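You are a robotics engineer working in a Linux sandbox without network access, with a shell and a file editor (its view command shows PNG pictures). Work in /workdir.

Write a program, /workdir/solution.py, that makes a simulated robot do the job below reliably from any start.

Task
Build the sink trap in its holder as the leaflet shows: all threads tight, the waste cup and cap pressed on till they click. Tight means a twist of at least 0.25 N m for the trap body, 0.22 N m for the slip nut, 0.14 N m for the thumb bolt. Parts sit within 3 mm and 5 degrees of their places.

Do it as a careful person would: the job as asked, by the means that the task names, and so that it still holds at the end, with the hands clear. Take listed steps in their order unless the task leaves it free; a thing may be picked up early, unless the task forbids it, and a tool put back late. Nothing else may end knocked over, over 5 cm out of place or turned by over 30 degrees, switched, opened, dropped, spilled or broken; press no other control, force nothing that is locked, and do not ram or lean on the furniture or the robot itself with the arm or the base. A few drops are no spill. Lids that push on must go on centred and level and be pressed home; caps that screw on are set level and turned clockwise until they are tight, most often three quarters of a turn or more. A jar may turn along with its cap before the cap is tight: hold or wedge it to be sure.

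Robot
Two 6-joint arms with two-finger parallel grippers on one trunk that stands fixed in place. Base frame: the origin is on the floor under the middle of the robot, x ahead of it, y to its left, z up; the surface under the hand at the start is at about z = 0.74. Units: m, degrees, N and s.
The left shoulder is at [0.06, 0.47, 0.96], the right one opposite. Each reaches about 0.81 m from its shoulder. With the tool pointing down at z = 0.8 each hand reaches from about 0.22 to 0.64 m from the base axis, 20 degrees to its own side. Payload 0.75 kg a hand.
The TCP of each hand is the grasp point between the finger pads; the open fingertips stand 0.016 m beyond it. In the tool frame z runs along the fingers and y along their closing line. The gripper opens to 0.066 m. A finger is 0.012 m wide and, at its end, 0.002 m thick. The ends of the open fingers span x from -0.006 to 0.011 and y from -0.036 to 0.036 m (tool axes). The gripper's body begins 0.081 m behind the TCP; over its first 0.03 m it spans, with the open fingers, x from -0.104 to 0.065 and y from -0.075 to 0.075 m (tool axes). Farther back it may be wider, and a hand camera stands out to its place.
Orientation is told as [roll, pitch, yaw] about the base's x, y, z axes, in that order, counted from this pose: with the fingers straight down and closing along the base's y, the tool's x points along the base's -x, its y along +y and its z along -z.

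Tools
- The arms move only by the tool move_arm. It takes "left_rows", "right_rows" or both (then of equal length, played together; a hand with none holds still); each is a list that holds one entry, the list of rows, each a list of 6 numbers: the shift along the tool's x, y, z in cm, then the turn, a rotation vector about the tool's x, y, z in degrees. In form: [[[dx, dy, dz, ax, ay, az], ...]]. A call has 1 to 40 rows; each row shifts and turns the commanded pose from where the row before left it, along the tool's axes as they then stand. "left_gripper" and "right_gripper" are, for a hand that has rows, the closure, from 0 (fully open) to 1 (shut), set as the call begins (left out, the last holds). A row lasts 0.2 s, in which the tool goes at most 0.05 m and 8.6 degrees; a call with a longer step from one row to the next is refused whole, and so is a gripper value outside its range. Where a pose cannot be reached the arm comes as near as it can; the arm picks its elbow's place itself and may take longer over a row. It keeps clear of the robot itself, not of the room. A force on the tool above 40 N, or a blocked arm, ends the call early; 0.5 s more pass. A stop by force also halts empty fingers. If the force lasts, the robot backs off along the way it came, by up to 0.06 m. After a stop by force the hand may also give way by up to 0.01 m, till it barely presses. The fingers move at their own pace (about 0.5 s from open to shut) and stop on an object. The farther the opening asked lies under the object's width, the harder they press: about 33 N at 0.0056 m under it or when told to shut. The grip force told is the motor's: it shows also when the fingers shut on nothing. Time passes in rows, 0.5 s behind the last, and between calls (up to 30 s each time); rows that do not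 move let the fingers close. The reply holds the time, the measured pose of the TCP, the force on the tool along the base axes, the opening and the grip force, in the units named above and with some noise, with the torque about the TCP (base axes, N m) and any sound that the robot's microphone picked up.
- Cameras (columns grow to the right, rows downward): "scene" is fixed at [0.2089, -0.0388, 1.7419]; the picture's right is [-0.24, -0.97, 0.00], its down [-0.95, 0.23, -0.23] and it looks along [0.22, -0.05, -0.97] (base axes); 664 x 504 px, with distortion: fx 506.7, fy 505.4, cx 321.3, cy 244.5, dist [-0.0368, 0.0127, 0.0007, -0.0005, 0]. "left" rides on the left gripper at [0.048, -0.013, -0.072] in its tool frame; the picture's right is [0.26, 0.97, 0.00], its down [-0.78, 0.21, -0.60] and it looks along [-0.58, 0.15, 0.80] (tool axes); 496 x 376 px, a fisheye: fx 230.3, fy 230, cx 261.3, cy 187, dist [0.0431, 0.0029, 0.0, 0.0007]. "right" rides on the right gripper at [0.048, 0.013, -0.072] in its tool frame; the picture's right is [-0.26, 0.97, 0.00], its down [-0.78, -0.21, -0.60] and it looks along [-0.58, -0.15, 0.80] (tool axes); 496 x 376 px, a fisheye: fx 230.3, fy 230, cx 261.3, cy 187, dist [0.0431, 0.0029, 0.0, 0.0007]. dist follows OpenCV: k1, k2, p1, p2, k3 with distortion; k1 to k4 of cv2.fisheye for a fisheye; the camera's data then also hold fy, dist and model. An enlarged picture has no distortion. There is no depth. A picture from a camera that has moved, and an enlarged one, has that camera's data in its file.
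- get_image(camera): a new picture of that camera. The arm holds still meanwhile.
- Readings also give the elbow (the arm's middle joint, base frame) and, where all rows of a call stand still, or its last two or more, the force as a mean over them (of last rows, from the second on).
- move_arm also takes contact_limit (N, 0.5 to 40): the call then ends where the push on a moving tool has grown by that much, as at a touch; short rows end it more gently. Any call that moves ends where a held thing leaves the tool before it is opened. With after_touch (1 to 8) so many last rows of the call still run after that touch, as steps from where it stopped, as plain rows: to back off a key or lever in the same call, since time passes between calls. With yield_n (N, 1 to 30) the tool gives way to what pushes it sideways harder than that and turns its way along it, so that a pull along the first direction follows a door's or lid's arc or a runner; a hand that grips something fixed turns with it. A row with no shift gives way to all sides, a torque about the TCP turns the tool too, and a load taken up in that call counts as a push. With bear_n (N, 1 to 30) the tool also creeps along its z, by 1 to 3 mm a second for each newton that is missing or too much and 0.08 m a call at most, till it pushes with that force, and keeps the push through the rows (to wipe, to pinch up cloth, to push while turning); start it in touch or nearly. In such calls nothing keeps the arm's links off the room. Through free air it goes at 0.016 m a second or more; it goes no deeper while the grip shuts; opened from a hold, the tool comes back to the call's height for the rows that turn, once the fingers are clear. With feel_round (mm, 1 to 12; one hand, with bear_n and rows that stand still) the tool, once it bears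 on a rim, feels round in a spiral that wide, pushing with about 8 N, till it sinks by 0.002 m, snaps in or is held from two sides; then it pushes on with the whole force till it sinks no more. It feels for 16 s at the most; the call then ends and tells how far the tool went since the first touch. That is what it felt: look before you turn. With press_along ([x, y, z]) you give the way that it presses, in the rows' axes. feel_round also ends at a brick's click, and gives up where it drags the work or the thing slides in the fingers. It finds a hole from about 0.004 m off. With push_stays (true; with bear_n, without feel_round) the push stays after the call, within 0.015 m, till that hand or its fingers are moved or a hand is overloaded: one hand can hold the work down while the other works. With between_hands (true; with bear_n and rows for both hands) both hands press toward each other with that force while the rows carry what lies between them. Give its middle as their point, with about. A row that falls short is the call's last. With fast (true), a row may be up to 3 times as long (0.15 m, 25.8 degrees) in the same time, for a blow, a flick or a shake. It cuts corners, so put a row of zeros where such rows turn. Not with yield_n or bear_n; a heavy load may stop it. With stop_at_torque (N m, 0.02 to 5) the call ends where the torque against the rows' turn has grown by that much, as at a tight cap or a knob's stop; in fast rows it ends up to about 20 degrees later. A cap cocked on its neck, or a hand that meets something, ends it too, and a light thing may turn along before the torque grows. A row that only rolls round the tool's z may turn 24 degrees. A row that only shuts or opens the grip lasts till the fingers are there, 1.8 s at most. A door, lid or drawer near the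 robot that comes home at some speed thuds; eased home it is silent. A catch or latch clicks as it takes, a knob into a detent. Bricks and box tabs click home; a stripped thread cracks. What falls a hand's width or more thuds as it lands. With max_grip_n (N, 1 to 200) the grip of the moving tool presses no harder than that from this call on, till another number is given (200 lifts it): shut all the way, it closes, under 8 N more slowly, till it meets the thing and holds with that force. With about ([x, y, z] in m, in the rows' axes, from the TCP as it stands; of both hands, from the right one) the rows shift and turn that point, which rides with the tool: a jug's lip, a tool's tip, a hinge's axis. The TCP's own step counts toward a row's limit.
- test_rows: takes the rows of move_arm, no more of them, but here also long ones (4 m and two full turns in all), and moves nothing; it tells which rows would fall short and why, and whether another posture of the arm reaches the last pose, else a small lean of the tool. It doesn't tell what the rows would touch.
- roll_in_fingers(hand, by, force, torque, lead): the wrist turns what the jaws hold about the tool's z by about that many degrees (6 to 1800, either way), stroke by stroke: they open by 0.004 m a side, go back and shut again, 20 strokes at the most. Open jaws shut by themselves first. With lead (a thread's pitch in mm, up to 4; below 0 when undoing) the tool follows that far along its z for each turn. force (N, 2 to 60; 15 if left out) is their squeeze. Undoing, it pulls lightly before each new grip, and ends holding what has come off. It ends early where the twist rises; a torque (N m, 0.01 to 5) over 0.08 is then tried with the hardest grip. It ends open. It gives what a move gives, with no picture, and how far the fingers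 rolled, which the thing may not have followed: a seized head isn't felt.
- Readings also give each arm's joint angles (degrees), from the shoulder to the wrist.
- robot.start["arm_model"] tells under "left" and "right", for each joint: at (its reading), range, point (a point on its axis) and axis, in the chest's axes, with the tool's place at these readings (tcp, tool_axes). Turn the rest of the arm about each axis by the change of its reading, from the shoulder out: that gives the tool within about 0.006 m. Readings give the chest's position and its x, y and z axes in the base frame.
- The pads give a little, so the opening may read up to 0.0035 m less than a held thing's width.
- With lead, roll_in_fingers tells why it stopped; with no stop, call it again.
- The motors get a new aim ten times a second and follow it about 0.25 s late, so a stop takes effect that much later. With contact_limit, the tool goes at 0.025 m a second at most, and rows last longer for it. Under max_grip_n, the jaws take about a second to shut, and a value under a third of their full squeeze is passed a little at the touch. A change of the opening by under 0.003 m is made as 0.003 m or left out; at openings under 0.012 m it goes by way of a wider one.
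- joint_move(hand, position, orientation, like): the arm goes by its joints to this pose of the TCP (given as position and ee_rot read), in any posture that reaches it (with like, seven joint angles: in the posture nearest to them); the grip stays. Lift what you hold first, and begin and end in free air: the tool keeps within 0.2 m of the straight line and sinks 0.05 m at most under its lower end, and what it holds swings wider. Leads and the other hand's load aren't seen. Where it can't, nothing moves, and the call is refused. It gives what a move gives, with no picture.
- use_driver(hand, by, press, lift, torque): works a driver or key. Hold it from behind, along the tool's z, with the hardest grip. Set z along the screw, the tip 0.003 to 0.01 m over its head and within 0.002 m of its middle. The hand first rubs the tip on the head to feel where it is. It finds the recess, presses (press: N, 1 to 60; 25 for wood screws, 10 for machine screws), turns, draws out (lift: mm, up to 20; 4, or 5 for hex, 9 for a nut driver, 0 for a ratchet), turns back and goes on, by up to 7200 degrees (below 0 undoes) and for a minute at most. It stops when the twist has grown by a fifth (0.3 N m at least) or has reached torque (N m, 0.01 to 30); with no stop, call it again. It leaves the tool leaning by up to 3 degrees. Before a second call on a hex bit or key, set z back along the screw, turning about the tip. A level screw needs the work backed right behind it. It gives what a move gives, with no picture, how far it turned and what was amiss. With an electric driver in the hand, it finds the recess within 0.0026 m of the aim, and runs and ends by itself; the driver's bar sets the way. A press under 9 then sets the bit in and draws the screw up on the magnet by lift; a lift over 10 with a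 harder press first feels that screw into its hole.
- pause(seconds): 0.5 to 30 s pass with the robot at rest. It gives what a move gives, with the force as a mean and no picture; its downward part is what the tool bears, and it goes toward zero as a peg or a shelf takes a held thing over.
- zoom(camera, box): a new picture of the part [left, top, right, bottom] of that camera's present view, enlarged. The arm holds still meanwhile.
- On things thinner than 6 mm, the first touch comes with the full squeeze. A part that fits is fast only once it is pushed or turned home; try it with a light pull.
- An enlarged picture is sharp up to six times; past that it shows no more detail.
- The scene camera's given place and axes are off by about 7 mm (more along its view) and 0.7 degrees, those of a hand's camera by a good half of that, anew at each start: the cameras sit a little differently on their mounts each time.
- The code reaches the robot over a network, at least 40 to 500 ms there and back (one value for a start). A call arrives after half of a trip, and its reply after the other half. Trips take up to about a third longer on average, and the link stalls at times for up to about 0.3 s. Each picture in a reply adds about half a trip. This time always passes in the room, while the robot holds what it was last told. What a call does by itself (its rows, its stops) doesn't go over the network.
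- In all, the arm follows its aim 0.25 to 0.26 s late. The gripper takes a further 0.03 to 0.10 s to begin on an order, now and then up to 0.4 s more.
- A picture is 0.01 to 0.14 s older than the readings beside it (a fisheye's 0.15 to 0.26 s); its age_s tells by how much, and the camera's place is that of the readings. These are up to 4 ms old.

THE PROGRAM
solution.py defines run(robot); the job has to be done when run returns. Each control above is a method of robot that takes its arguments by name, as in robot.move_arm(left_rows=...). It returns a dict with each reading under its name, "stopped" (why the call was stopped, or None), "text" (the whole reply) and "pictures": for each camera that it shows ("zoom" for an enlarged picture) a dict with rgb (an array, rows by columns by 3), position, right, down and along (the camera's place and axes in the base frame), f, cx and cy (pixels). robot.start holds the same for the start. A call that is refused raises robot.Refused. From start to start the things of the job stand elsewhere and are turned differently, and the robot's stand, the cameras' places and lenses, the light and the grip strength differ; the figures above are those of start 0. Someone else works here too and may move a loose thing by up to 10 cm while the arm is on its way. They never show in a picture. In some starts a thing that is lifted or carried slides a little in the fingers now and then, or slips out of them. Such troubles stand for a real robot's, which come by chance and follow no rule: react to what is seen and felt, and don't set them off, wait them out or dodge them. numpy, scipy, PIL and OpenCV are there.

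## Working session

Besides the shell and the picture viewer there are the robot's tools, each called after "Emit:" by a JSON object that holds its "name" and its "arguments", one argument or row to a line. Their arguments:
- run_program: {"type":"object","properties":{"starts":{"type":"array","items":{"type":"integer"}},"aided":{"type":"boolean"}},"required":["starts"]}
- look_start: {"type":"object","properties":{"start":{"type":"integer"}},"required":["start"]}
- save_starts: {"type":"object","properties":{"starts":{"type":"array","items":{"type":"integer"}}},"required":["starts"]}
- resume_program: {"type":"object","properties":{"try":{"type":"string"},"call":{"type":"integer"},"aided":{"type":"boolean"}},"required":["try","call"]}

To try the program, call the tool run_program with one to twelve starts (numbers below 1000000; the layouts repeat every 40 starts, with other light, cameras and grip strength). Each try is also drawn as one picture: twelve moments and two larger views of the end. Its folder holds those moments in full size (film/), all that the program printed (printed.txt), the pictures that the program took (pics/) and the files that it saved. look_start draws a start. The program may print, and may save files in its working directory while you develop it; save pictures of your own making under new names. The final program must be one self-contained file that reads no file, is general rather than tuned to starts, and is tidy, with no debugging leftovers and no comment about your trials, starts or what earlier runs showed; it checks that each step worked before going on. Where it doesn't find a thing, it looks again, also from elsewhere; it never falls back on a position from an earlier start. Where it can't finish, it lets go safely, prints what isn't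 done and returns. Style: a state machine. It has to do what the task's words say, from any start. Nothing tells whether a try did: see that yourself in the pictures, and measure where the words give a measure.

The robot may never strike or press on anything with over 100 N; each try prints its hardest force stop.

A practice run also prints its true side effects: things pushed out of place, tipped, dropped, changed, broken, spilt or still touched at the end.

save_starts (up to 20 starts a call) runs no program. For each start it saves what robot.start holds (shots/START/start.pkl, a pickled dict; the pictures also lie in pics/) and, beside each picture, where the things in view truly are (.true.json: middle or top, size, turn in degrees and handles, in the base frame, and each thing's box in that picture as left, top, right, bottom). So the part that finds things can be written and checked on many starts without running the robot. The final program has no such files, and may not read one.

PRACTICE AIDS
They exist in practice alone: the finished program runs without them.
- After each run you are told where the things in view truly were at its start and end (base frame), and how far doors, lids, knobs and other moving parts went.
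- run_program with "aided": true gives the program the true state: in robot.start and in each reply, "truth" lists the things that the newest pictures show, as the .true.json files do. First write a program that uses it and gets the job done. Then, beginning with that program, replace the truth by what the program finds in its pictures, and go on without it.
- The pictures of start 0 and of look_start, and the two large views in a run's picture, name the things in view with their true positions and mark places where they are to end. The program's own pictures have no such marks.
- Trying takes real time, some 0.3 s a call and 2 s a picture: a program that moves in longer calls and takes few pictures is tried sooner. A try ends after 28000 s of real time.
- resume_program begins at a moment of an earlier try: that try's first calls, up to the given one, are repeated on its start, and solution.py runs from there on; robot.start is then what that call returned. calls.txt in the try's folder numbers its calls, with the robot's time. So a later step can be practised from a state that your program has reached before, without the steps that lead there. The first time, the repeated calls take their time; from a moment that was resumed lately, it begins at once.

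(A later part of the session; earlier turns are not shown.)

```bash
cd /workdir; wc -l src/*.py; cat mk.py; cat test/sub.py; cat src/a_geometry.py src/b_shapes.py
```

```text
   191 src/a_geometry.py
   241 src/b_shapes.py
   285 src/c_vision.py
   286 src/d_arm.py
   183 src/e_parts.py
   267 src/f_seeing.py
    80 src/g_looking.py
   256 src/h_planning.py
   303 src/i_hands.py
   244 src/j_job.py
   123 src/z_dev.py
  2459 total
"""python3 mk.py final | python3 mk.py [stop_after=99] [minutes=75] [resume pickle]"""
import sys,glob
src=''.join(open(f).read() for f in sorted(glob.glob('/workdir/src/[a-y]_*.py')))
a=sys.argv[1:]
if a[:1]!=['final']:
    a+=['99','75',''][len(a):]
    src+=f'\n\nSTOP_AFTER, MINUTES, RESUME = {a[0]}, {a[1]}, {a[2]!r}\n'+open('/workdir/src/z_dev.py').read()
open('/workdir/solution.py','w').write(src)
compile(src,'solution.py','exec')
def sub(path, old, new):
    path='/workdir/src/'+path if '/' not in path else path
    s=open(path).read()
    assert s.count(old)==1, (path, old[:70], s.count(old))
    open(path,'w').write(s.replace(old,new))
def between(path, a, b, new):
    path='/workdir/src/'+path
    s=open(path).read(); i=s.index(a); j=s.index(b,i+1) if b else len(s)
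    open(path,'w').write(s[:i]+new+s[j:])
A,B,C,D,E,F,G,H,I,J,Z='a_geometry.py b_shapes.py c_vision.py d_arm.py e_parts.py f_seeing.py g_looking.py h_planning.py i_hands.py j_job.py z_dev.py'.split()
"""Builds the sink trap in its holder, part by part, in the order of the leaflet.

The scene camera finds the board and the loose parts. Each part is then picked and put in under
the eye of a hand camera: outline models are fitted to its pictures, which also tells where the
soft arm really is. The state machine in `Job` runs the steps and recovers from setbacks.

Lengths are metres and angles radians, except in the tables, which are in millimetres and degrees.
Poses are 4 x 4 matrices. A twist is a rotation vector followed by a translation.
"""
from contextlib import suppress
from dataclasses import dataclass
from functools import cache, cached_property, partial
from itertools import permutations, product
from operator import itemgetter

import cv2
import numpy as np

MM = 1e-3
DEG = np.pi / 180
UP = np.array([0.0, 0.0, 1.0])


class Setback(Exception):
    """A step did not go as planned."""


# ---------------------------------------------------------------------------------------- geometry

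def shift(x=0.0, y=0.0, z=0.0):
    """A translation; array arguments give a stack of them."""
    offset = np.stack(np.broadcast_arrays(x, y, z), -1)
    pose = np.tile(np.eye(4), offset.shape[:-1] + (1, 1))
    pose[..., :3, 3] = offset
    return pose


def rotation(axis, angle):
    """A turn about a coordinate axis; an array of angles gives a stack of them."""
    i, j = (axis + 1) % 3, (axis + 2) % 3
    pose = np.tile(np.eye(4), np.shape(angle) + (1, 1))
    pose[..., i, i] = pose[..., j, j] = np.cos(angle)
    pose[..., j, i] = np.sin(angle)
    pose[..., i, j] = -np.sin(angle)
    return pose


rx, ry, rz = (partial(rotation, axis) for axis in range(3))
inverse = np.linalg.inv


def norm(vectors):
    return np.linalg.norm(vectors, axis=-1)


def unit(vectors):
    return vectors / (norm(vectors)[..., None] + 1e-12)


def wrap(angle):
    return (angle + np.pi) % (2 * np.pi) - np.pi


def circle(count):
    return np.arange(count) * 2 * np.pi / count


def apply(pose, points):
    """Points (or one point) carried by a pose (or by a stack of poses)."""
    if np.ndim(points) == 1:
        return pose[..., :3, :3] @ points + pose[..., :3, 3]
    return points @ np.swapaxes(pose[..., :3, :3], -1, -2) + pose[..., None, :3, 3]


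def twisted(pose, twist, pivot=None):
    """The pose turned about the pivot (its own origin by default) and then shifted."""
    pivot = pose[:3, 3] if pivot is None else pivot
    motion = np.eye(4)
    motion[:3, :3] = cv2.Rodrigues(np.array(twist[:3], float))[0]
    motion[:3, 3] = pivot - motion[:3, :3] @ pivot + twist[3:]
    return motion @ pose


def twist_between(start, end):
    turn = end[:3, :3] @ start[:3, :3].T
    axis = np.array([turn[2, 1] - turn[1, 2], turn[0, 2] - turn[2, 0], turn[1, 0] - turn[0, 1]]) / 2
    return np.r_[unit(axis) * np.arctan2(norm(axis), (np.trace(turn) - 1) / 2), end[:3, 3] - start[:3, 3]]


def lever(arm):
    """Carries a twist over to a point that lies `arm` from its pivot."""
    matrix = np.eye(6)
    matrix[3:, :3] = np.cross(np.eye(3), arm).T
    return matrix


def yaw_of(pose):
    return np.arctan2(pose[1, 0] - pose[0, 1], pose[0, 0] + pose[1, 1])


def tilt_of(pose):
    return np.arccos(np.clip(pose[..., 2, 2], -1, 1))


def raised(pose, height):
    return shift(z=height) @ pose


def backed(tool, distance):
    return tool @ shift(z=-distance)


def spun_like(pose, other):
    """The pose turned about its own z axis to come nearest to the other."""
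    return pose @ rz(yaw_of(inverse(pose) @ other))


# -------------------------------------------------------------------------------------- kinematics

SHOULDERS = {"left": np.array([0.06, 0.47, 0.9601]), "right": np.array([0.06, -0.47, 0.9601])}
JOINT_SIGNS = {"left": np.array([-1, 1, 1, -1, 1, -1]), "right": np.ones(6)}
JOINT_AXES = (2, 1, 1, 0, 1, 0)
ELBOW_OFFSET, UPPER_ARM, FOREARM, HAND = 0.05955, 0.3, 0.3, 0.1998
LINK_MASSES = np.array([0.0, 0.79, 0.32, 0.41, 0.115, 0.6])
LINK_CENTRES = np.array([(0, 0, 0), (20, 0, 260), (105, 0, 0), (-49, 7, 0), (47, 0, 11), (110, 0, 15)]) * MM
POINTING_DOWN = ry(np.pi)
FLANGE = shift(x=HAND) @ ry(np.pi / 2)
PAD = np.array([3.6, 0.0, 12.0]) * MM  # the point between the fingertips that holds a part


def link_frames(side, joints):
    """The frames of the six links, each with its origin on its joint's axis."""
    q = np.moveaxis(joints, -1, 0)
    frames = [shift(*SHOULDERS[side]) @ rz(q[0])]
    for step in (ry(q[1]), shift(ELBOW_OFFSET, 0, UPPER_ARM) @ ry(q[2] - np.pi / 2),
                 shift(x=FOREARM) @ rx(q[3]), ry(q[4]), rx(q[5])):
        frames.append(frames[-1] @ step)
    return frames


def forward(side, joints):
    return link_frames(side, joints)[-1] @ FLANGE


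def backward(side, tool):
    """Joint angles with the elbow up and the wrist bent down; NaN where the pose is out of reach."""
    wrist = tool[..., :3, 3] - HAND * tool[..., :3, 2] - SHOULDERS[side]
    reach, upper = norm(wrist), np.hypot(ELBOW_OFFSET, UPPER_ARM)
    crank = np.arctan2(ELBOW_OFFSET, UPPER_ARM)
    with np.errstate(invalid="ignore"):
        lift = np.arccos((upper ** 2 + reach ** 2 - FOREARM ** 2) / (2 * upper * reach))
        elbow = np.arccos((reach ** 2 - upper ** 2 - FOREARM ** 2) / (2 * upper * FOREARM)) + crank
    waist = np.arctan2(wrist[..., 1], wrist[..., 0])
    shoulder = np.arctan2(norm(wrist[..., :2]), wrist[..., 2]) - lift - crank
    m = ry(np.pi / 2 - shoulder - elbow) @ rz(-waist) @ tool @ ry(-np.pi / 2)
    return np.stack([waist, shoulder, elbow, np.arctan2(m[..., 1, 0], -m[..., 2, 0]),
                     np.arccos(np.clip(m[..., 0, 0], -1, 1)), np.arctan2(m[..., 0, 1], m[..., 0, 2])], -1)


def jacobian(side, joints, point):
    """The twist of the hand about a point for a unit turn of each joint."""
    frames = link_frames(side, joints)
    axes = np.array([frame[:3, axis] for frame, axis in zip(frames, JOINT_AXES)])
    return np.c_[axes, np.cross(axes, point - np.array(frames)[:, :3, 3])].T


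def gravity_torques(side, joints):
    frames = link_frames(side, joints)
    moments = [mass * apply(frame, centre) for frame, centre, mass in zip(frames, LINK_CENTRES, LINK_MASSES)]
    torques = [(np.cross(sum(moments[j:]) - LINK_MASSES[j:].sum() * frame[..., :3, 3], -9.81 * UP)
                * frame[..., :3, axis]).sum(-1) for j, (frame, axis) in enumerate(zip(frames, JOINT_AXES))]
    return np.stack(torques, -1)


def strain(joints):
    """How awkward a posture is: 0 if easy, infinite if stretched, singular or near a joint's end."""
    waist, shoulder, elbow, roll, bend, spin = np.moveaxis(np.asarray(joints) / DEG, -1, 0)
    allowed = ((abs(waist) < 120) & (shoulder > -70) & (shoulder < 66) & (elbow > 28) & (elbow < 165)
               & (abs(roll) < 162) & (bend > 17) & (bend < 118) & (abs(spin) < 163))
    excess = [(62 - elbow) / 14, (32 - bend) / 10, (abs(roll) - 90) / 50, (abs(spin) - 130) / 40]
    return np.where(allowed, (np.maximum(excess, 0) ** 2).sum(0), np.inf)


def hand_pose(heading, pitch, flip=0.0):
    """The tool with its pad at the origin, leaning by `pitch` to point along `heading`.

    The hand camera rides on the low side, or on the high side with a flip of half a turn.
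    """
    return rz(heading) @ ry(-pitch) @ POINTING_DOWN @ rz(flip) @ shift(*-PAD)


# ------------------------------------------------------------------------------------------ shapes

def rim(radius, z, ripple=0.0, count=72):
    """Points and tangents of a level circle, with twelve flutes if it has a ripple."""
    angle = circle(count) + np.pi / count
    phase = (angle * 6 / np.pi) % 1 - 0.5
    out = np.c_[np.cos(angle), np.sin(angle), 0 * angle]
    points = out * (radius + ripple * (4 * abs(phase) - 1))[:, None] + z * UP
    return points, unit(np.cross(UP, out) * radius + out * (ripple * np.sign(phase) * 24 / np.pi)[:, None])


def frame_line(x0, x1, y0, y1, radius, z, count):
    """Points and tangents of a level rectangle with round corners."""
    centres = [(x1 - radius, y1 - radius, z), (x0 + radius, y1 - radius, z),
               (x0 + radius, y0 + radius, z), (x1 - radius, y0 + radius, z)]
    points, outs = [], []
    for k, centre in enumerate(centres):
        angle = (k + np.r_[0.17, 0.5, 0.83, np.ones(count)]) * np.pi / 2
        along = np.r_[0, 0, 0, (np.arange(count) + 0.5) / count]
        outs.append(np.c_[np.cos(angle), np.sin(angle), 0 * angle])
        points.append(centre + radius * outs[-1] + np.outer(along, np.subtract(centres[(k + 1) % 4], centre)))
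    return np.vstack(points), np.cross(UP, np.vstack(outs))


def square(half, radius, z, count):
    return frame_line(-half, half, -half, half, radius, z, count)


def convex_faces(corners):
    """The planes (normal, distance) that bound the convex hull of a few points."""
    corners = np.array(corners, float)
    a, b, c = corners[np.indices((len(corners),) * 3).reshape(3, -1)]
    normals = unit(np.cross(b - a, c - a))
    planes = np.c_[normals, (normals * a).sum(1)]
    outer = (norm(normals) > 0.5) & ((corners @ normals.T).max(0) < planes[:, 3] + 1e-6)
    return np.unique(planes[outer].round(4), axis=0)


class Shape:
    """A rigid model in millimetres: the edges that show in a picture and the solids behind them.

    lines: (points, tangents) of sharp edges; flanks: (radius, z0, z1) of round walls seen in profile;
    tubes: (bore, radius, z0, z1); boxes: (x0, x1, y0, y1, z0, z1); hulls: planes; kids: (pose, Shape).
    """

    def __init__(self, lines=(), flanks=(), tubes=(), boxes=(), hulls=(), kids=()):
        self.points = np.vstack([np.zeros((0, 3))] + [points for points, _ in lines]) * MM
        self.tangents = np.vstack([np.zeros((0, 3))] + [tangents for _, tangents in lines])
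        self.labels = np.repeat(np.arange(len(lines)), [len(points) for points, _ in lines])
        self.flanks = np.reshape(flanks, (-1, 3)) * MM
        self.tubes = np.reshape(tubes, (-1, 4)) * MM
        self.boxes = np.reshape(boxes, (-1, 3, 2)) * MM
        self.hulls = [planes * (1, 1, 1, MM) for planes in hulls]
        self.hulls += [np.c_[np.r_[-np.eye(3), np.eye(3)], np.r_[-box[:, 0], box[:, 1]]] for box in self.boxes]
        self.kids = kids

    @cached_property
    def skin(self):
        """Points all over the round solids."""
        rings = [rim(radius, z, count=36)[0] for _, radius, z0, z1 in self.tubes
                 for z in np.linspace(z0, z1, 2 + int((z1 - z0) / (6 * MM)))]
        return np.vstack(rings + [apply(pose, kid.skin) for pose, kid in self.kids])

    @cached_property
    def core(self):
        """A few points within the walls: wherever they show in a picture, the part's colour does."""
        return np.vstack([rim((bore + radius) / 2, (z0 + z1) / 2, count=12)[0] for bore, radius, z0, z1 in self.tubes])

    @cached_property
    def bounds(self):
        corners = np.vstack([self.skin if len(self.tubes) else np.zeros((0, 3)), *self.boxes.transpose(0, 2, 1)])
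        return corners.min(0), corners.max(0)

    @cached_property
    def filled(self):
        """The shape without its bores, and a little larger."""
        return Shape(tubes=self.tubes * (0, 1, 1, 1) / MM + (0, 2, -2, 2),
                     kids=[(pose, kid.filled) for pose, kid in self.kids])

    def edges(self, eye):
        """Points, tangents and line labels of all the edges, for a camera at `eye`."""
        points, tangents, labels = [self.points], [self.tangents], [self.labels]
        for radius, z0, z1 in self.flanks:
            heights = np.linspace(z0, z1, max(3, round((z1 - z0) / (1.5 * MM))))
            for side in (1, -1):
                angle = np.arctan2(eye[1], eye[0]) + side * np.arccos(radius / max(radius, norm(eye[:2])))
                points.append(np.outer(heights, UP) + (radius * np.cos(angle), radius * np.sin(angle), 0))
                tangents.append(np.tile(UP, (len(heights), 1)))
                labels.append(np.full(len(heights), 20 + len(labels)))
        for pose, kid in self.kids:
            kid_points, kid_tangents, kid_labels = kid.edges(apply(inverse(pose), eye))
            points.append(apply(pose, kid_points))
            tangents.append(kid_tangents @ pose[:3, :3].T)
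            labels.append(kid_labels + 40)
        return np.vstack(points), np.vstack(tangents), np.concatenate(labels)

    def hides(self, points, eye, inset=0.25 * MM):
        """Which of the points lie behind a solid, seen from `eye`."""
        rays = eye - points + 1e-9
        bore, radius, z0, z1 = self.tubes.T[:, :, None]
        ends = np.sort([(z0 + inset - points[:, 2]) / rays[:, 2], (z1 - inset - points[:, 2]) / rays[:, 2]], 0)
        enter, leave = np.maximum(ends[0], 0), np.minimum(ends[1], 1)
        a, b, c = ((u[:, :2] * v[:, :2]).sum(1) for u, v in ((rays, rays), (rays, points), (points, points)))
        nearest, first, last = ((a * t + 2 * b) * t + c for t in (np.clip(-b / a, enter, leave), enter, leave))
        hidden = ((enter < leave) & (nearest < (radius - inset) ** 2)
                  & (np.maximum(first, last) > (bore + inset) ** 2)).any(0)
        for planes in self.hulls:
            slope = planes[:, :3] @ rays.T + 1e-12
            cross = (planes[:, 3:] - inset - planes[:, :3] @ points.T) / slope
            hidden |= np.where(slope < 0, cross, 0).max(0, initial=0) < np.where(slope > 0, cross, 1).min(0, initial=1)
        for pose, kid in self.kids:
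            hidden |= kid.hides(apply(inverse(pose), points), apply(inverse(pose), eye), inset)
        return hidden

    def distance(self, points):
        """Signed distance of the points from the solids."""
        x, y, z = points.T
        radial = np.hypot(x, y)
        gaps = [(np.maximum(radial - radius, bore - radial), np.maximum(z0 - z, z - z1))
                for bore, radius, z0, z1 in self.tubes]
        gaps += [[np.maximum(low - v, v - high) for v, (low, high) in zip((x, y, z), box)] for box in self.boxes]
        distances = [np.sqrt((np.maximum(gap, 0) ** 2).sum(0)) + np.minimum(np.max(gap, 0), 0) for gap in gaps]
        return np.min(distances + [kid.distance(apply(inverse(pose), points)) for pose, kid in self.kids], 0)


@dataclass(eq=False)
class Thing:
    name: str
    shape: Shape
    pose: np.ndarray


def rims(*sizes):
    return [rim(*size) for size in sizes]


TABLE_TOP = 0.74
BOARD_TOP = TABLE_TOP + 8 * MM
BOARD_OUTLINE = (-175, 105, -265, 265)  # about the holder's place on it
RING_STANDS = ((-45, 125), (-45, -125))
BOARD = Shape(
    lines=[frame_line(*BOARD_OUTLINE, 15, z, 150) for z in (0, -7)],
    boxes=[(-174, 104, -264, 264, -8, 0)])
BOARD_FITTINGS = Shape(boxes=[(-137, -121, -58, -42, 0, 14)] + [
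    (x - dx, x + dx, y - dy, y + dy, 0, 7.5) for x, y in RING_STANDS for dx, dy in ((31, 3), (3, 31))])
HOLDER = Shape(
    lines=[square(65, 6, 9.8, 50), square(30.5, 10, 28.1, 20), square(30.5, 10, 9.8, 20),
           square(24.5, 3, 28.1, 16), square(22.7, 1, 9.8, 16)],
    boxes=[(-64.5, 64.5, -64.5, 64.5, 0, 9.8), (22.7, 30.5, -28, 28, 9.8, 26), (-30.5, -22.7, -28, 28, 9.8, 26),
           (-28, 28, 22.7, 30.5, 9.8, 26), (-28, 28, -30.5, -22.7, 9.8, 26)])
ROBOT_STAND = Shape(boxes=[(-300, 200, -700, 700, 600, 830), (-50, 170, 380, 560, 830, 1010),
                           (-50, 170, -560, -380, 830, 1010)])
LEAFLET = Shape(lines=[frame_line(0, 297, -210, 210, 0.5, 0, 80)], boxes=[(0, 297, -210, 210, -12, -1)])
LEAFLET_PLACE = shift(145 * MM, 0, -7 * MM) @ ry(-63 * DEG)

SEDIMENT_CUP = Shape(
    lines=rims((21, 56), (22.65, 56), (28, 22.2, 0.5), (28, 44, 0.5)) + [square(21.3, 4, 0, 12)],
    flanks=[(24, 45.5, 53.5), (28.35, 23, 42.5)],
    tubes=[(21, 27.5, 22.2, 44), (21, 24, 44, 55), (21, 22.65, 55, 56), (0, 21, 0, 22.2)],
    boxes=[(-21.3, 21.3, -19.3, 19.3, 0, 22.2), (-19.3, 19.3, -21.3, 21.3, 0, 22.2)])
SEALING_RING = Shape(lines=rims((24.5, 0), (24.5, 3.8), (28.5, 0), (28.5, 3.8)), tubes=[(24.5, 28.5, 0, 3.8)])
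OUTLET = Shape(lines=rims((15.3, 57.8), (13, 57.8)), flanks=[(15.3, 30.5, 55.5)], tubes=[(13, 15.3, 26, 57.8)])
TRAP_BODY = Shape(
    lines=rims((28.5, 0), (25.3, 0), (28.5, 52.1), (26.4, 55.1), (19, 68), (16.4, 68)),
    flanks=[(28.5, 1.5, 51), (20, 57.5, 65.5)],
    tubes=[(25.3, 28.5, 0, 52.1), (16.4, 26.4, 52, 55.1), (16.4, 20, 55, 67), (16.4, 19, 67, 68)],
    kids=[(shift(z=36 * MM) @ ry(np.pi / 2), OUTLET)])
DIP_TUBE = Shape(
    lines=rims((12.9, 0), (14.6, 0), (15.85, 1.5), (15.85, 93.5), (14.6, 95), (12.9, 95)),
    flanks=[(15.85, 2.5, 92.5)],
    tubes=[(12.9, 15.85, 1.5, 93.5), (12.9, 14.6, 0, 95)])
RED_WASHER = Shape(lines=rims((17.2, 0), (17.2, 7), (20, 0), (20, 7)), tubes=[(17.2, 20, 0, 7)])
SLIP_NUT = Shape(
    lines=rims((24.1, 0, 0.5), (24.1, 20, 0.5), (16.1, 20, 0.25), (20.5, 0)),
    flanks=[(24.45, 1.5, 18.5)],
    tubes=[(20.5, 23.6, 0, 20), (16.35, 21, 17, 20)])
WASTE_CUP = Shape(
    lines=rims((19.8, 0), (28.5, 15.2), (28.5, 38), (22.6, 41), (20.5, 41)),
    flanks=[(19.8, 1.5, 12.5), (28.5, 15.5, 36.5)],
    tubes=[(16, 19.8, 0, 15.2), (20.5, 28.5, 15.2, 38), (20.5, 22.6, 38, 41), (0, 22, 15, 18)])
STRAINER = Shape(
    lines=rims((30, 17), (18.3, 17), (30, 15), (19, 0)),
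    flanks=[(19, 1.5, 13.5)],
    tubes=[(18.3, 30, 15, 17), (18.3, 19, 0, 15), (0, 19, 0, 2)])
THUMB_BOLT = Shape(
    lines=[rim(*size, count=32) for size in ((9.6, 12), (9.6, 40), (8, 42), (2, 0))],
    flanks=[(9.6, 12.5, 38.5), (2.9, 2.5, 9.5)],
    tubes=[(0, 9.6, 12, 40), (0, 8, 40, 42), (0, 2.9, 1, 12)])
WASTE_CAP = Shape(
    lines=rims((21, 0), (21, 11.2)),
    flanks=[(21, 1.5, 8.5)],
    tubes=[(0, 21, 0, 11.2), (0, 15, 11.2, 12.5), (0, 6, 12.5, 13.8)])

FINGER_FACES = convex_faces([
    (-1, 0, 16), (8, 0, 16), (-1, 3, 16), (8, 3, 16), (-24.5, 6.5, -48), (31.5, 6.5, -48), (-7, 13.4, -12),
    (14.3, 13.4, -12), (-14, 27, -40), (21, 27, -40), (-20, 7, -81), (27, 7, -81), (-18, 26, -81), (25, 26, -81)])


def gripper_shape(width):
    finger = FINGER_FACES + np.outer(FINGER_FACES[:, 1] * width / 2 / MM + 1, (0, 0, 0, 1))
    return Shape(hulls=[finger, finger * (1, -1, 1, 1)], boxes=[(-22, 24, -75, 75, -115, -81)])


# Balls (x, y, z, radius) that stand in for the hand when paths are checked.
FINGER_BALLS = np.array([
    (-1, 0.5, 16, 0), (8, 0.5, 16, 0), (-1, 3, 16, 0), (8, 3, 16, 0), (-1, 4.5, 5, 3.5), (8, 4.5, 5, 3.5),
    (-3.5, 7.5, -7, 5.5), (11, 7.5, -7, 5.5), (-7, 12, -23, 8.5), (14, 12, -23, 8.5),
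    (-11, 18, -43, 13), (18, 18, -43, 13), (-8, 19, -66, 15), (15, 19, -66, 15)]) * MM
PALM_BALLS = np.array(
    [(x, y, -97, 26) for x in (-8, 10) for y in (-58, -20, 20, 58)]
    + [(x, y, z, 26) for x in (-88, -52) for y in (-10, 10) for z in (-96, -124)]
    + [(50, y, z, 22) for y in (-16, 16) for z in (-78, -102)]
    + [(0, 0, z, 46) for z in (-140, -175, -210)]) * MM
LINK_RADIUS = 50 * MM


def hand_balls(width):
    finger = FINGER_BALLS + (0, width / 2, 0, 0)
    return np.vstack([finger, finger * (1, -1, 1, 1), PALM_BALLS])


def link_balls(side, joints):
    """Centres of the balls along the forearm and the upper arm."""
    frames = link_frames(side, joints)
    along = np.linspace(0.15, 1, 6)[:, None]
    return np.concatenate([apply(frames[2], (1 - along) * (FOREARM, 0, 0)),
                           apply(frames[1], along[4:] * (ELBOW_OFFSET, 0, UPPER_ARM))], -2)


class Balls:
    """A shape made of balls, for distances alone."""

    def __init__(self, centres, radii):
        self.centres, self.radii = centres, radii
        self.bounds = (centres - radii[:, None]).min(0), (centres + radii[:, None]).max(0)

    def distance(self, points):
        squares = (points ** 2).sum(1)[:, None] - 2 * points @ self.centres.T + (self.centres ** 2).sum(1)
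        return (np.sqrt(abs(squares)) - self.radii).min(1)
```

```bash
cd /workdir; cat src/e_parts.py
```

```text
# ------------------------------------------------------------------------------------------- parts

FROM_THE_TOP = (8, 20, 28, 36, 44, 52, 60, 68)  # angles between the fingers and the part's axis
FROM_THE_SIDE = (80, 90, 100)
FROM_THE_FOOT = (112, 124, 136, 148)


@dataclass(frozen=True)
class Grip:
    """The pad's height on the part's axis, the width that the fingers read there, and how they may come."""
    height: float
    width: float
    pitches: tuple = FROM_THE_TOP
    aside: float = 0.0

    @property
    def opening(self):
        return min((self.width + (14 if self.aside else 18)) * MM, FULL_OPENING)

    def holds(self, width):
        return abs(width - self.width * MM) < min(3.5, 0.7 * self.width) * MM

    def tool(self, heading, pitch, flip=0.0):
        """The tool's pose in the part's frame."""
        return rz(heading) @ shift(0, self.aside * MM, self.height * MM) @ hand_pose(0.0, pitch, flip)


@dataclass(eq=False)
class Part:
    """One step of the leaflet. Heights are those of the part's foot above the board."""
    name: str
    shape: Shape
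    colour: str
    joining: str  # set down, dropped over a neck, pressed or screwed
    mouth: float  # where it first meets the trap on its way down
    entry: float  # how far down it goes without force
    seat: float  # where it ends
    grips: tuple
    sides: int = 0  # in how many turns about its axis it is alike; 0 if round
    reversible: bool = False
    lying: tuple = ()  # the rolls at which it can lie on its side
    stands: bool = True
    most_tilt: float = 7.0  # that it may seem to have in the trap
    turns: float = 0.0
    tight: float = 0.0  # N m
    steadied: bool = False  # whether the other hand must keep the part below from turning along
    poke: Grip = None  # how the fingertips stand on it to press it home without holding it

    @property
    def height(self):
        return self.shape.bounds[1][2]

    def middle(self, pose):
        return pose @ shift(z=self.height / 2)

    def sits_right(self, pose, level):
        """For its pose on the trap's axis. A thin ring may hang on its way, since the next part takes it down."""
        x, y, z = apply(pose, self.height * UP) - self.height * UP
        highest = max(level + 2.5 * MM, (self.mouth - 2) * MM if self.height < 10 * MM else 0)
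        return np.hypot(x, y) < 3 * MM and tilt_of(pose) < self.most_tilt * DEG and z < highest

    def rivals(self, pose):
        """Nearby poses that a fit may have missed: spun if the part is not round, leaning if it is flat."""
        if self.sides:
            steps = np.arange(1, 7 if self.sides > 1 else 4) * 7 * DEG
            return pose @ rz(np.c_[steps, -steps].ravel())
        ways = circle(6 if self.height < 18 * MM else 0)
        return self.middle(pose) @ rz(ways) @ ry(4 * DEG) @ rz(-ways) @ shift(z=-self.height / 2)

    def alike(self, pose):
        """The poses that cannot be told from this one."""
        spun = pose @ rz(circle(self.sides or 24))
        return np.vstack([spun, spun @ shift(z=self.height) @ rx(np.pi)]) if self.reversible else spun


WALL_GRIPS = (Grip(6, 2.4, aside=26.5), Grip(6, 2.4, aside=-26.5))
STEPS = (
    Part("sediment cup", SEDIMENT_CUP, "pale", "set", 28, 10, 10,
         (Grip(52.2, 47), Grip(30, 55, FROM_THE_SIDE + FROM_THE_FOOT)), sides=4),
    Part("lower sealing ring", SEALING_RING, "black", "drop", 66, 67, 54, WALL_GRIPS, reversible=True),
    Part("trap body", TRAP_BODY, "pale", "screw", 66, 66, 58,
         (Grip(64.2, 38.5), Grip(5, 55.5, FROM_THE_SIDE + FROM_THE_FOOT)), sides=1,
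         lying=(77, -77), turns=3.01, tight=0.25),
    Part("dip tube", DIP_TUBE, "pale", "set", 126, 91, 91,
         (Grip(82, 31), Grip(47.5, 31, FROM_THE_SIDE)), reversible=True, lying=(0,)),
    Part("red washer", RED_WASHER, "red", "set", 186, 126, 126, (Grip(7.5, 39),), reversible=True),
    Part("slip nut", SLIP_NUT, "pale", "screw", 186, 125, 117,
         (Grip(12.7, 47.6), Grip(7.3, 47.6, FROM_THE_FOOT)), turns=3.05, tight=0.22),
    Part("waste cup", WASTE_CUP, "pale", "press", 186, 175, 171.5,
         (Grip(30.7, 55.3), Grip(26, 55.3, FROM_THE_SIDE + FROM_THE_FOOT)), poke=Grip(44, 46.5)),
    Part("upper sealing ring", SEALING_RING, "black", "drop", 212.5, 213.5, 209.4, WALL_GRIPS,
         reversible=True, most_tilt=1.8),
    Part("waste strainer", STRAINER, "pale", "set", 212.5, 199, 199, (Grip(17.7, 58),), most_tilt=1.8),
    Part("thumb bolt", THUMB_BOLT, "gold", "screw", 203, 194, 189.2,
         (Grip(36.7, 18.5), Grip(26, 18.5, FROM_THE_SIDE + FROM_THE_FOOT)),
         lying=(0,), stands=False, turns=4.75, tight=0.14, steadied=True),
    Part("waste cap", WASTE_CAP, "pale", "press", 231, 224, 222, (Grip(9.2, 41),), poke=Grip(19.5, 8)),
)
PARTS = {part.name: part for part in STEPS}


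class World:
    """Where the board, the holder, the parts that are in the trap and the loose ones are believed to be."""

    def __init__(self):
        self.board = Thing("board", BOARD, np.eye(4))
        self.holder = Thing("holder", HOLDER, np.eye(4))
        self.leaflet = Thing("leaflet", LEAFLET, np.eye(4))
        self.trap = []
        self.levels = {}  # the height above the board of each part in the trap
        self.loose = {}
        self.steadied = False  # whether a hand holds the trap

    def fittings(self):
        return Thing("fittings", BOARD_FITTINGS, self.board.pose)

    def obstacles(self, but=()):
        things = [Thing("stand", ROBOT_STAND, np.eye(4)), self.leaflet, self.holder, *self.trap, *self.loose.values()]
        return [thing for thing in things if thing.name not in [other.name for other in but]]

    def top_near(self, point):
        """The height of the highest thing under a hand that is at this point."""
        skins = [apply(thing.pose, thing.shape.skin) for thing in (*self.trap, *self.loose.values())]
        return max(skin[norm((skin - point)[:, :2]) < 50 * MM, 2].max(initial=BOARD_TOP + 10 * MM)
                   for skin in skins + [point[None] - UP])

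    def ground_level(self, points, inset=0.0, fittings=True):
        """The height of what lies under each point: the table, the board, the holder or the board's fittings."""
        level = np.full(len(points), TABLE_TOP)
        for thing in [self.board, self.holder] + [self.fittings()] * fittings:
            x, y, _ = apply(inverse(thing.pose), points).T
            for (x0, x1), (y0, y1), (_, top) in thing.shape.boxes:
                over = (x > x0 + inset) & (x < x1 - inset) & (y > y0 + inset) & (y < y1 - inset)
                level[over] = np.maximum(level[over], BOARD_TOP + top)
        return level

    def rested(self, part, pose, level_within=4):
        """The pose made level if it nearly is, and lowered or raised till the part touches the ground."""
        middle = part.middle(pose)[:3, 3]
        if middle[2] > BOARD_TOP + 58 * MM:
            return pose
        lean = tilt_of(pose) - np.round(tilt_of(pose) / (np.pi / 2)) * np.pi / 2
        if abs(lean) < level_within * DEG:
            pose = twisted(pose, np.r_[unit(np.cross(pose[:3, 2], UP)) * lean, 0, 0, 0], middle)
        skin = apply(pose, part.shape.skin)
        return raised(pose, (self.ground_level(skin, 0.5 * MM, fittings=part.joining == "drop") - skin[:, 2]).max())

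    def axis(self, but=None):
        """The trap's axis at the board's level, as its highest rigid part gives it, turned like the holder."""
        rigid = [thing for thing in self.trap if PARTS[thing.name].height > 10 * MM and thing is not but]
        if not rigid:
            return self.holder.pose
        top = max(rigid, key=lambda thing: self.levels[thing.name] + PARTS[thing.name].height)
        return top.pose @ shift(z=-self.levels[top.name]) @ rz(yaw_of(self.holder.pose) - yaw_of(top.pose))

    def sort_rings(self):
        """Of two loose rings, the left one is to go in first."""
        rings = [thing for thing in self.loose.values() if thing.shape is SEALING_RING]
        if len(rings) == 2:
            right, left = sorted((ring.pose for ring in rings), key=lambda pose: pose[1, 3])
            self.loose["lower sealing ring"].pose, self.loose["upper sealing ring"].pose = left, right

    def put_in_trap(self, part, level, yaw):
        self.take_from_trap(part)
        axis = self.axis()
        self.trap.append(Thing(part.name, part.shape, axis @ shift(z=level) @ rz(yaw - yaw_of(axis))))
        self.levels[part.name] = level

    def take_from_trap(self, part):
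        self.trap = [thing for thing in self.trap if thing.name != part.name]

    def in_trap(self, part):
        return next((thing for thing in self.trap if thing.name == part.name), None)

    def straighten(self):
        """Stands the trap upright on its foot, as it does when left alone."""
        if self.trap and not self.steadied:
            foot = np.clip(apply(inverse(self.holder.pose), self.trap[0].pose[:3, 3]), -1.5 * MM, 1.5 * MM)
            x, y, _ = apply(self.holder.pose, foot)
            for thing in self.trap:
                thing.pose = shift(x, y, BOARD_TOP + self.levels[thing.name]) @ rz(yaw_of(thing.pose))
```

```bash
cd /workdir; cat src/f_seeing.py
```

```text
# ------------------------------------------------------------------------------------------ seeing

WORK_AREA = np.array([(-0.26, -0.40), (0.22, 0.42)])  # corners about the holder's place on the board
SCENE_CAMERA_DOUBT = (0.45, (4.5, 4.5, 7))


def stitched_view(link, corners, resolution=0.6 * MM):
    """Enlarged pictures from the scene camera, joined into one view that covers the corners."""
    plain = View.of(link.robot.start["pictures"]["scene"])
    along = corners.mean(0) - plain.eye
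    zoom = np.clip(norm(along) / resolution / plain.focal, 1, 5.5)
    right = unit(np.cross(along, np.cross(corners[1] - corners[0], along)))
    pose = shift(*plain.eye)
    pose[:3, :3] = np.c_[right, np.cross(unit(along), right), unit(along)]
    span = View(plain.rgb, zoom * plain.focal, (0, 0), pose).pixels(corners)
    width, height = np.minimum(np.ptp(span, axis=0), 2200).astype(int)
    view = View(np.zeros((height, width, 3), np.uint8), zoom * plain.focal, -span.min(0), pose)
    wanted = cv2.convexHull(plain.pixels(corners).astype(np.float32))
    first, last = np.maximum(wanted.min((0, 1)), 0), np.minimum(wanted.max((0, 1)), plain.size)
    size = plain.size / zoom
    counts = np.ceil((last - first) / (0.92 * size)).astype(int)
    deepest = np.zeros((height, width), np.uint8)
    for index in np.ndindex(*counts):
        corner = np.clip(first + (last - first) * (np.array(index) + 0.5) / counts - size / 2, 0, plain.size - size)
        box = corner + size * np.array([(0, 0), (1, 0), (1, 1), (0, 1)])
        if cv2.intersectConvexConvex(wanted, box.astype(np.float32))[0] > 0.02 * size.prod():
            tile = link.zoom("scene", [*box[0], *box[2]])
            warp = partial(cv2.warpPerspective, M=view.projection @ inverse(tile.projection), dsize=(width, height))
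            rows, columns = (np.minimum(np.arange(n), np.arange(n)[::-1]) for n in tile.rgb.shape[:2])
            depth = warp(np.minimum(np.minimum.outer(rows, columns), 255).astype(np.uint8))
            view.rgb[depth > deepest] = warp(tile.rgb, flags=cv2.INTER_CUBIC)[depth > deepest]
            deepest = np.maximum(deepest, depth)
    return view


def blue_board(view):
    """The board's rough pose, from the largest blue patch."""
    count, labels, stats, _ = cv2.connectedComponentsWithStats(view.masks["blue"].astype(np.uint8))
    if count < 2:
        raise Setback("the blue board is not in sight")
    patch = view.on_level(np.argwhere(labels == 1 + stats[1:, cv2.CC_STAT_AREA].argmax())[:, ::-1], BOARD_TOP)
    corners = cv2.boxPoints(cv2.minAreaRect(patch[:, :2].astype(np.float32))).astype(float)
    x, y = min(corners[1] - corners[0], corners[2] - corners[1], key=norm)
    return shift(*corners.mean(0), BOARD_TOP) @ rz(np.arctan(y / x)) @ shift(x=-np.mean(BOARD_OUTLINE[:2]) * MM)


def best_fit(fits, enough, rating=Fit.quality):
    """The best of the fits; they are made one by one until one is good enough."""
    best = None
    for fit in fits:
        if best is None or rating(fit) > rating(best):
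            best = fit
        if rating(best) > enough:
            break
    return best


def fit_alone(view, things, blockers, freedoms, starts=((0, 0),), scale=1.0):
    """Fits things in a view whose camera is known: where they are, then by coarse searches from the starts."""
    def fits():
        yield Fit(view, things, blockers, freedoms).refine()
        for start in starts:
            fit = Fit(view, things, blockers, freedoms)
            fit.state[0, 3:5] = start
            fit.hunt(0, rounds=6, spacing=9, scale=scale)
            yield fit.refine()
    return best_fit(fits(), SURE_FIT)


def grid(xs, ys):
    """All pairs, those nearest to the origin first."""
    pairs = np.stack(np.meshgrid(xs, ys), -1).reshape(-1, 2)
    return pairs[np.argsort(norm(pairs), kind="stable")]


def locate_board(view, world, anew):
    """Fits the board in a scene view, and mends the view's camera pose by it. Once found, the board stays put."""
    freedoms = [Freedom.within([world.board], view.pose, *SCENE_CAMERA_DOUBT),
                Freedom.within([world.board], world.board.pose, (0, 0, 2), (10, 10, 0))]

    def fits():
        for _ in range(4):
            fit = Fit(view, [world.board], [], freedoms)
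            for k, scale in ((1, 1.0), (0, 1.2), (1, 0.2), (0, 0.4)):
                fit.hunt(k, rounds=5, spacing=20, scale=scale)
            yield fit.refine().refine()

    fit = best_fit(fits(), GOOD_FIT)
    if fit.quality() < FAIR_FIT:
        raise Setback("the board's outline is not clear")
    seen = fit.placed(world.board)
    if anew:
        world.board.pose = world.holder.pose = fit.placed(world.board, slice(1, None))
    view.pose = world.board.pose @ inverse(seen) @ view.pose


def locate_holder(view, world):
    """Fits the holder, and moves what stands in it along."""
    world.straighten()
    holder = world.holder
    fit = fit_alone(view, [holder], world.trap, [Freedom.within([holder], holder.pose, (0, 0, 2), (4, 4, 0))])
    if fit.quality() < GOOD_FIT:
        anywhere = Freedom.within([holder, *world.trap], holder.pose, (0, 0, 25), (40, 40, 0))
        fit = best_fit([fit, fit_alone(view, [holder], world.trap, [anywhere], grid(*[range(-3, 4)] * 2), 0.6)], 1)
    if fit.quality() < FAIR_FIT:
        raise Setback("the holder is not in sight")
    motion = fit.motion(holder)
    for thing in (holder, *world.trap):
        thing.pose = motion @ thing.pose


def locate_leaflet(view, world):
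    """Fits the leaflet that leans behind the board; unseen, it is taken to be right at the board's edge."""
    world.leaflet.pose = world.board.pose @ LEAFLET_PLACE
    behind = Freedom.within([world.leaflet], shift(*world.leaflet.pose[:3, 3]), (0.3, 1, 8), (25, 25, 1))
    fit = fit_alone(view, [world.leaflet], [], [behind], grid([0], range(-5, 6)), 0.7)
    world.leaflet.pose = fit.placed(world.leaflet) if fit.quality() > FAIR_FIT else shift(-0.03) @ world.leaflet.pose


def rest_turns(part, any_way):
    """The orientations in which a part is usually found, or all in which it can rest."""
    count = 32 if part.height > 60 * MM else 16
    yaws = rz(circle(count))
    turns = list(yaws[:count // part.sides:2] if part.sides else yaws[:1]) if part.stands or any_way else []
    if part.height < 25 * MM and (part.joining != "drop" or any_way):
        turns += list(rz(circle(6)) @ ry(17 * DEG))
    if any_way and not part.reversible:
        turns += [turn @ rx(np.pi) for turn in turns]
    for roll in part.lying or ((0,) if any_way and part.height > 15 * MM else ()):
        for lean in (90, 106, 78) if any_way or part.height > 60 * MM else (90,):
            distinct = count // 2 if part.reversible else count
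            turns += list(yaws[:distinct] @ ry(lean * DEG) @ rz(roll * DEG))
    return grounded(part, turns)


def grounded(part, turns):
    """Poses of the part, turned in these ways, with its middle over the origin and its lowest point at 0."""
    centred = np.array(turns) @ shift(z=-part.height / 2)
    return raised(centred, -apply(centred, part.shape.skin)[..., 2].min(1))


def free_spots(view, world, part, area, blockers):
    """Points on the ground in an area where the view shows edges and the part's colour, and nothing known."""
    pixel = norm(apply(world.board.pose, np.r_[area.mean(0), 0]) - view.eye) / view.focal
    window = int(norm(np.subtract(*part.shape.bounds)) / pixel)
    busy, tinted = (cv2.blur(image.astype(np.float32), (window, window))
                    for image in (view.edge_map[0], view.masks[part.colour]))
    spots = np.mgrid[area[0, 0]:area[1, 0]:4 * pixel, area[0, 1]:area[1, 1]:4 * pixel].reshape(2, -1).T
    spots = apply(world.board.pose, np.c_[spots, np.zeros(len(spots))])
    spots[:, 2] = world.ground_level(spots, fittings=False)
    middles = spots + UP * min(part.height / 2, 25 * MM)
    seen = view.pixels(middles)
    places = view.index(seen)
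    likely = np.flatnonzero(view.shows(seen, window / 4) & (busy.take(places, mode="clip") > 1.2 / window)
                            & (tinted.take(places, mode="clip") > 0.04))
    likely = likely[~hidden(middles[likely], view.eye, blockers)]
    likely = likely[(clearance(spots[likely] + 8 * MM * UP, 0, solids(world)) > 0)
                    & (norm(spots[likely] - world.holder.pose[:3, 3]) > 40 * MM)]
    return spots[likely], places[likely], pixel


def scan(view, world, part, area, blockers, any_way):
    """Slides the part's outline over an area of the table; gives the likeliest poses, the best first."""
    spots, places, pixel = free_spots(view, world, part, area, blockers)
    size = max(0.115 * pixel * view.focal, 30 * MM)
    cells = np.floor((spots[:, :2] - spots[:, :2].min(0, initial=1)) / size) @ (1, 1000)
    turns, found = rest_turns(part, any_way), []
    for cell in np.unique(cells):
        members, moves = spots[cells == cell], places[cells == cell]
        middle = np.argmin(norm(members - members.mean(0)))
        for turn in turns:
            pose = shift(*members[middle]) @ turn
            points, tangents, _ = outline(view, [Thing(part.name, part.shape, pose)], [], 8 * MM / pixel)
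            edges, core = (view.index(view.pixels(p))[:, None] + (moves - moves[middle])
                           for p in (points, apply(pose, part.shape.core[::2])))
            score = view.closeness(edges, view.normals(points, tangents), 7) - 0.4 * len(points)
            score[view.masks[part.colour].take(core, mode="clip").mean(0) < 0.35] = 0
            for _ in range(2):
                best = score.argmax()
                if score[best] > 0:
                    found.append((score[best], shift(*members[best]) @ turn))
                score[(abs(members - members[best]) < 25 * MM).all(1)] = 0
    return [pose for _, pose in sorted(found, key=lambda entry: -entry[0])]


def fit_loose(view, world, part, pose, blockers):
    """Fits a loose part from a rough pose; gives evidence, quality and pose.

    A level rest is believed sooner than a leaning one, above all where there is no step to lean on.
    """
    thing, found = Thing(part.name, part.shape, pose), [(0.0, 0.0, pose)]
    for lean, starts, belief in ((8, [(0, 0)], 0.0), (6, [], 0.93), (0.7, [], 1.0)):
        thing.pose = world.rested(part, thing.pose, level_within=4 if lean > 1 else 35)
        fit = fit_alone(view, [thing], blockers, part_freedoms(thing, lean, 2.5), starts)
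        thing.pose = fit.placed(thing)
        if fit.quality() < POOR_FIT:
            break
        if lean > 1 and np.ptp(world.ground_level(apply(thing.pose, part.shape.skin))) < MM:
            belief *= 0.8
        if shows_colour(view, part, thing.pose, blockers):
            found.append((belief * fit.evidence(), fit.quality(), thing.pose))
    return max(found, key=itemgetter(0))


def shows_colour(view, part, pose, blockers):
    """Whether most of the part is in sight, and has its colour there."""
    core = apply(pose, part.shape.core)
    seen = core[view.shows(view.pixels(core)) & ~hidden(core, view.eye, blockers)]
    return len(seen) > 0.4 * len(core) and view.masks[part.colour].take(view.index(view.pixels(seen))).mean() > 0.45


def part_freedoms(thing, lean, slide, rise=None):
    """A part may lean, turn, slide and rise a little (degrees and millimetres), and spin about its own axis."""
    middle = PARTS[thing.name].middle(thing.pose)
    return [Freedom.within([thing], shift(*middle[:3, 3]), (lean, lean, 7), (slide, slide, rise or 0.6 + lean / 10)),
            Freedom.within([thing], middle, (0, 0, 6), 0)]


def solids(world):
    """The known parts, as far as they keep another one from being there or from being seen."""
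    return [Thing(thing.name, thing.shape.filled, thing.pose) for thing in (*world.loose.values(), *world.trap)]


def is_new(view, world, part, pose):
    """Whether a part in this pose would be neither within nor behind the known ones."""
    core = apply(pose, part.shape.core)
    return np.mean(clearance(core, 0, solids(world)) < 0) < 0.2 and hidden(core, view.eye, solids(world)).mean() < 0.55


def find_part(view, world, part, area, blockers, any_way):
    """The quality and the pose of the best fit of a part in an area, apart from all that is known."""
    blockers = [world.leaflet, world.holder, *blockers, *solids(world)]
    tried, best = [], (0.0, 0.0, None)
    for pose in scan(view, world, part, area, blockers, any_way):
        middle = part.middle(pose)[:3, 3]
        if sum(norm(middle - other) < 20 * MM for other in tried) < 2 + 2 * any_way:
            tried.append(middle)
            found = fit_loose(view, world, part, pose, blockers)
            if found[0] > best[0] and is_new(view, world, part, found[2]):
                best = found
        if len(tried) == 8 + 6 * any_way or (len(tried) > 3 and best[1] > SURE_FIT):
            break
    return best[1:]


def find_parts(view, world, parts, area, blockers=()):
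    """Notes the parts that a view shows as loose. The clearest fits have the first choice of a place."""
    for any_way, bar in [(False, SURE_FIT)] * (len(parts) > 1) + [(False, GOOD_FIT + 0.04), (True, FAIR_FIT + 0.1)]:
        missing = [part for part in parts if part.name not in world.loose]
        found = [(*find_part(view, world, part, area, blockers, any_way), part) for part in missing]
        for quality, pose, part in sorted(found, key=lambda entry: (entry[2].shape is WASTE_CAP, -entry[0])):
            if quality > bar and is_new(view, world, part, pose):
                world.loose[part.name] = Thing(part.name, part.shape, pose)


def clearance(points, radii, things, enough=40 * MM):
    """For each ball (or point) the gap to the nearest of the things; wider gaps count as `enough`."""
    flat, radii = points.reshape(-1, 3), np.broadcast_to(radii, points.shape[:-1]).ravel()
    gaps = np.full(len(flat), enough)
    for thing in things:
        local, (low, high) = apply(inverse(thing.pose), flat), thing.shape.bounds
        x, y, z = np.maximum(low - local, local - high).T
        near = np.flatnonzero(np.maximum(np.maximum(x, y), z) - radii < gaps)
        gaps[near] = np.minimum(gaps[near], thing.shape.distance(local[near]) - radii[near])
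    return gaps.reshape(points.shape[:-1])
```

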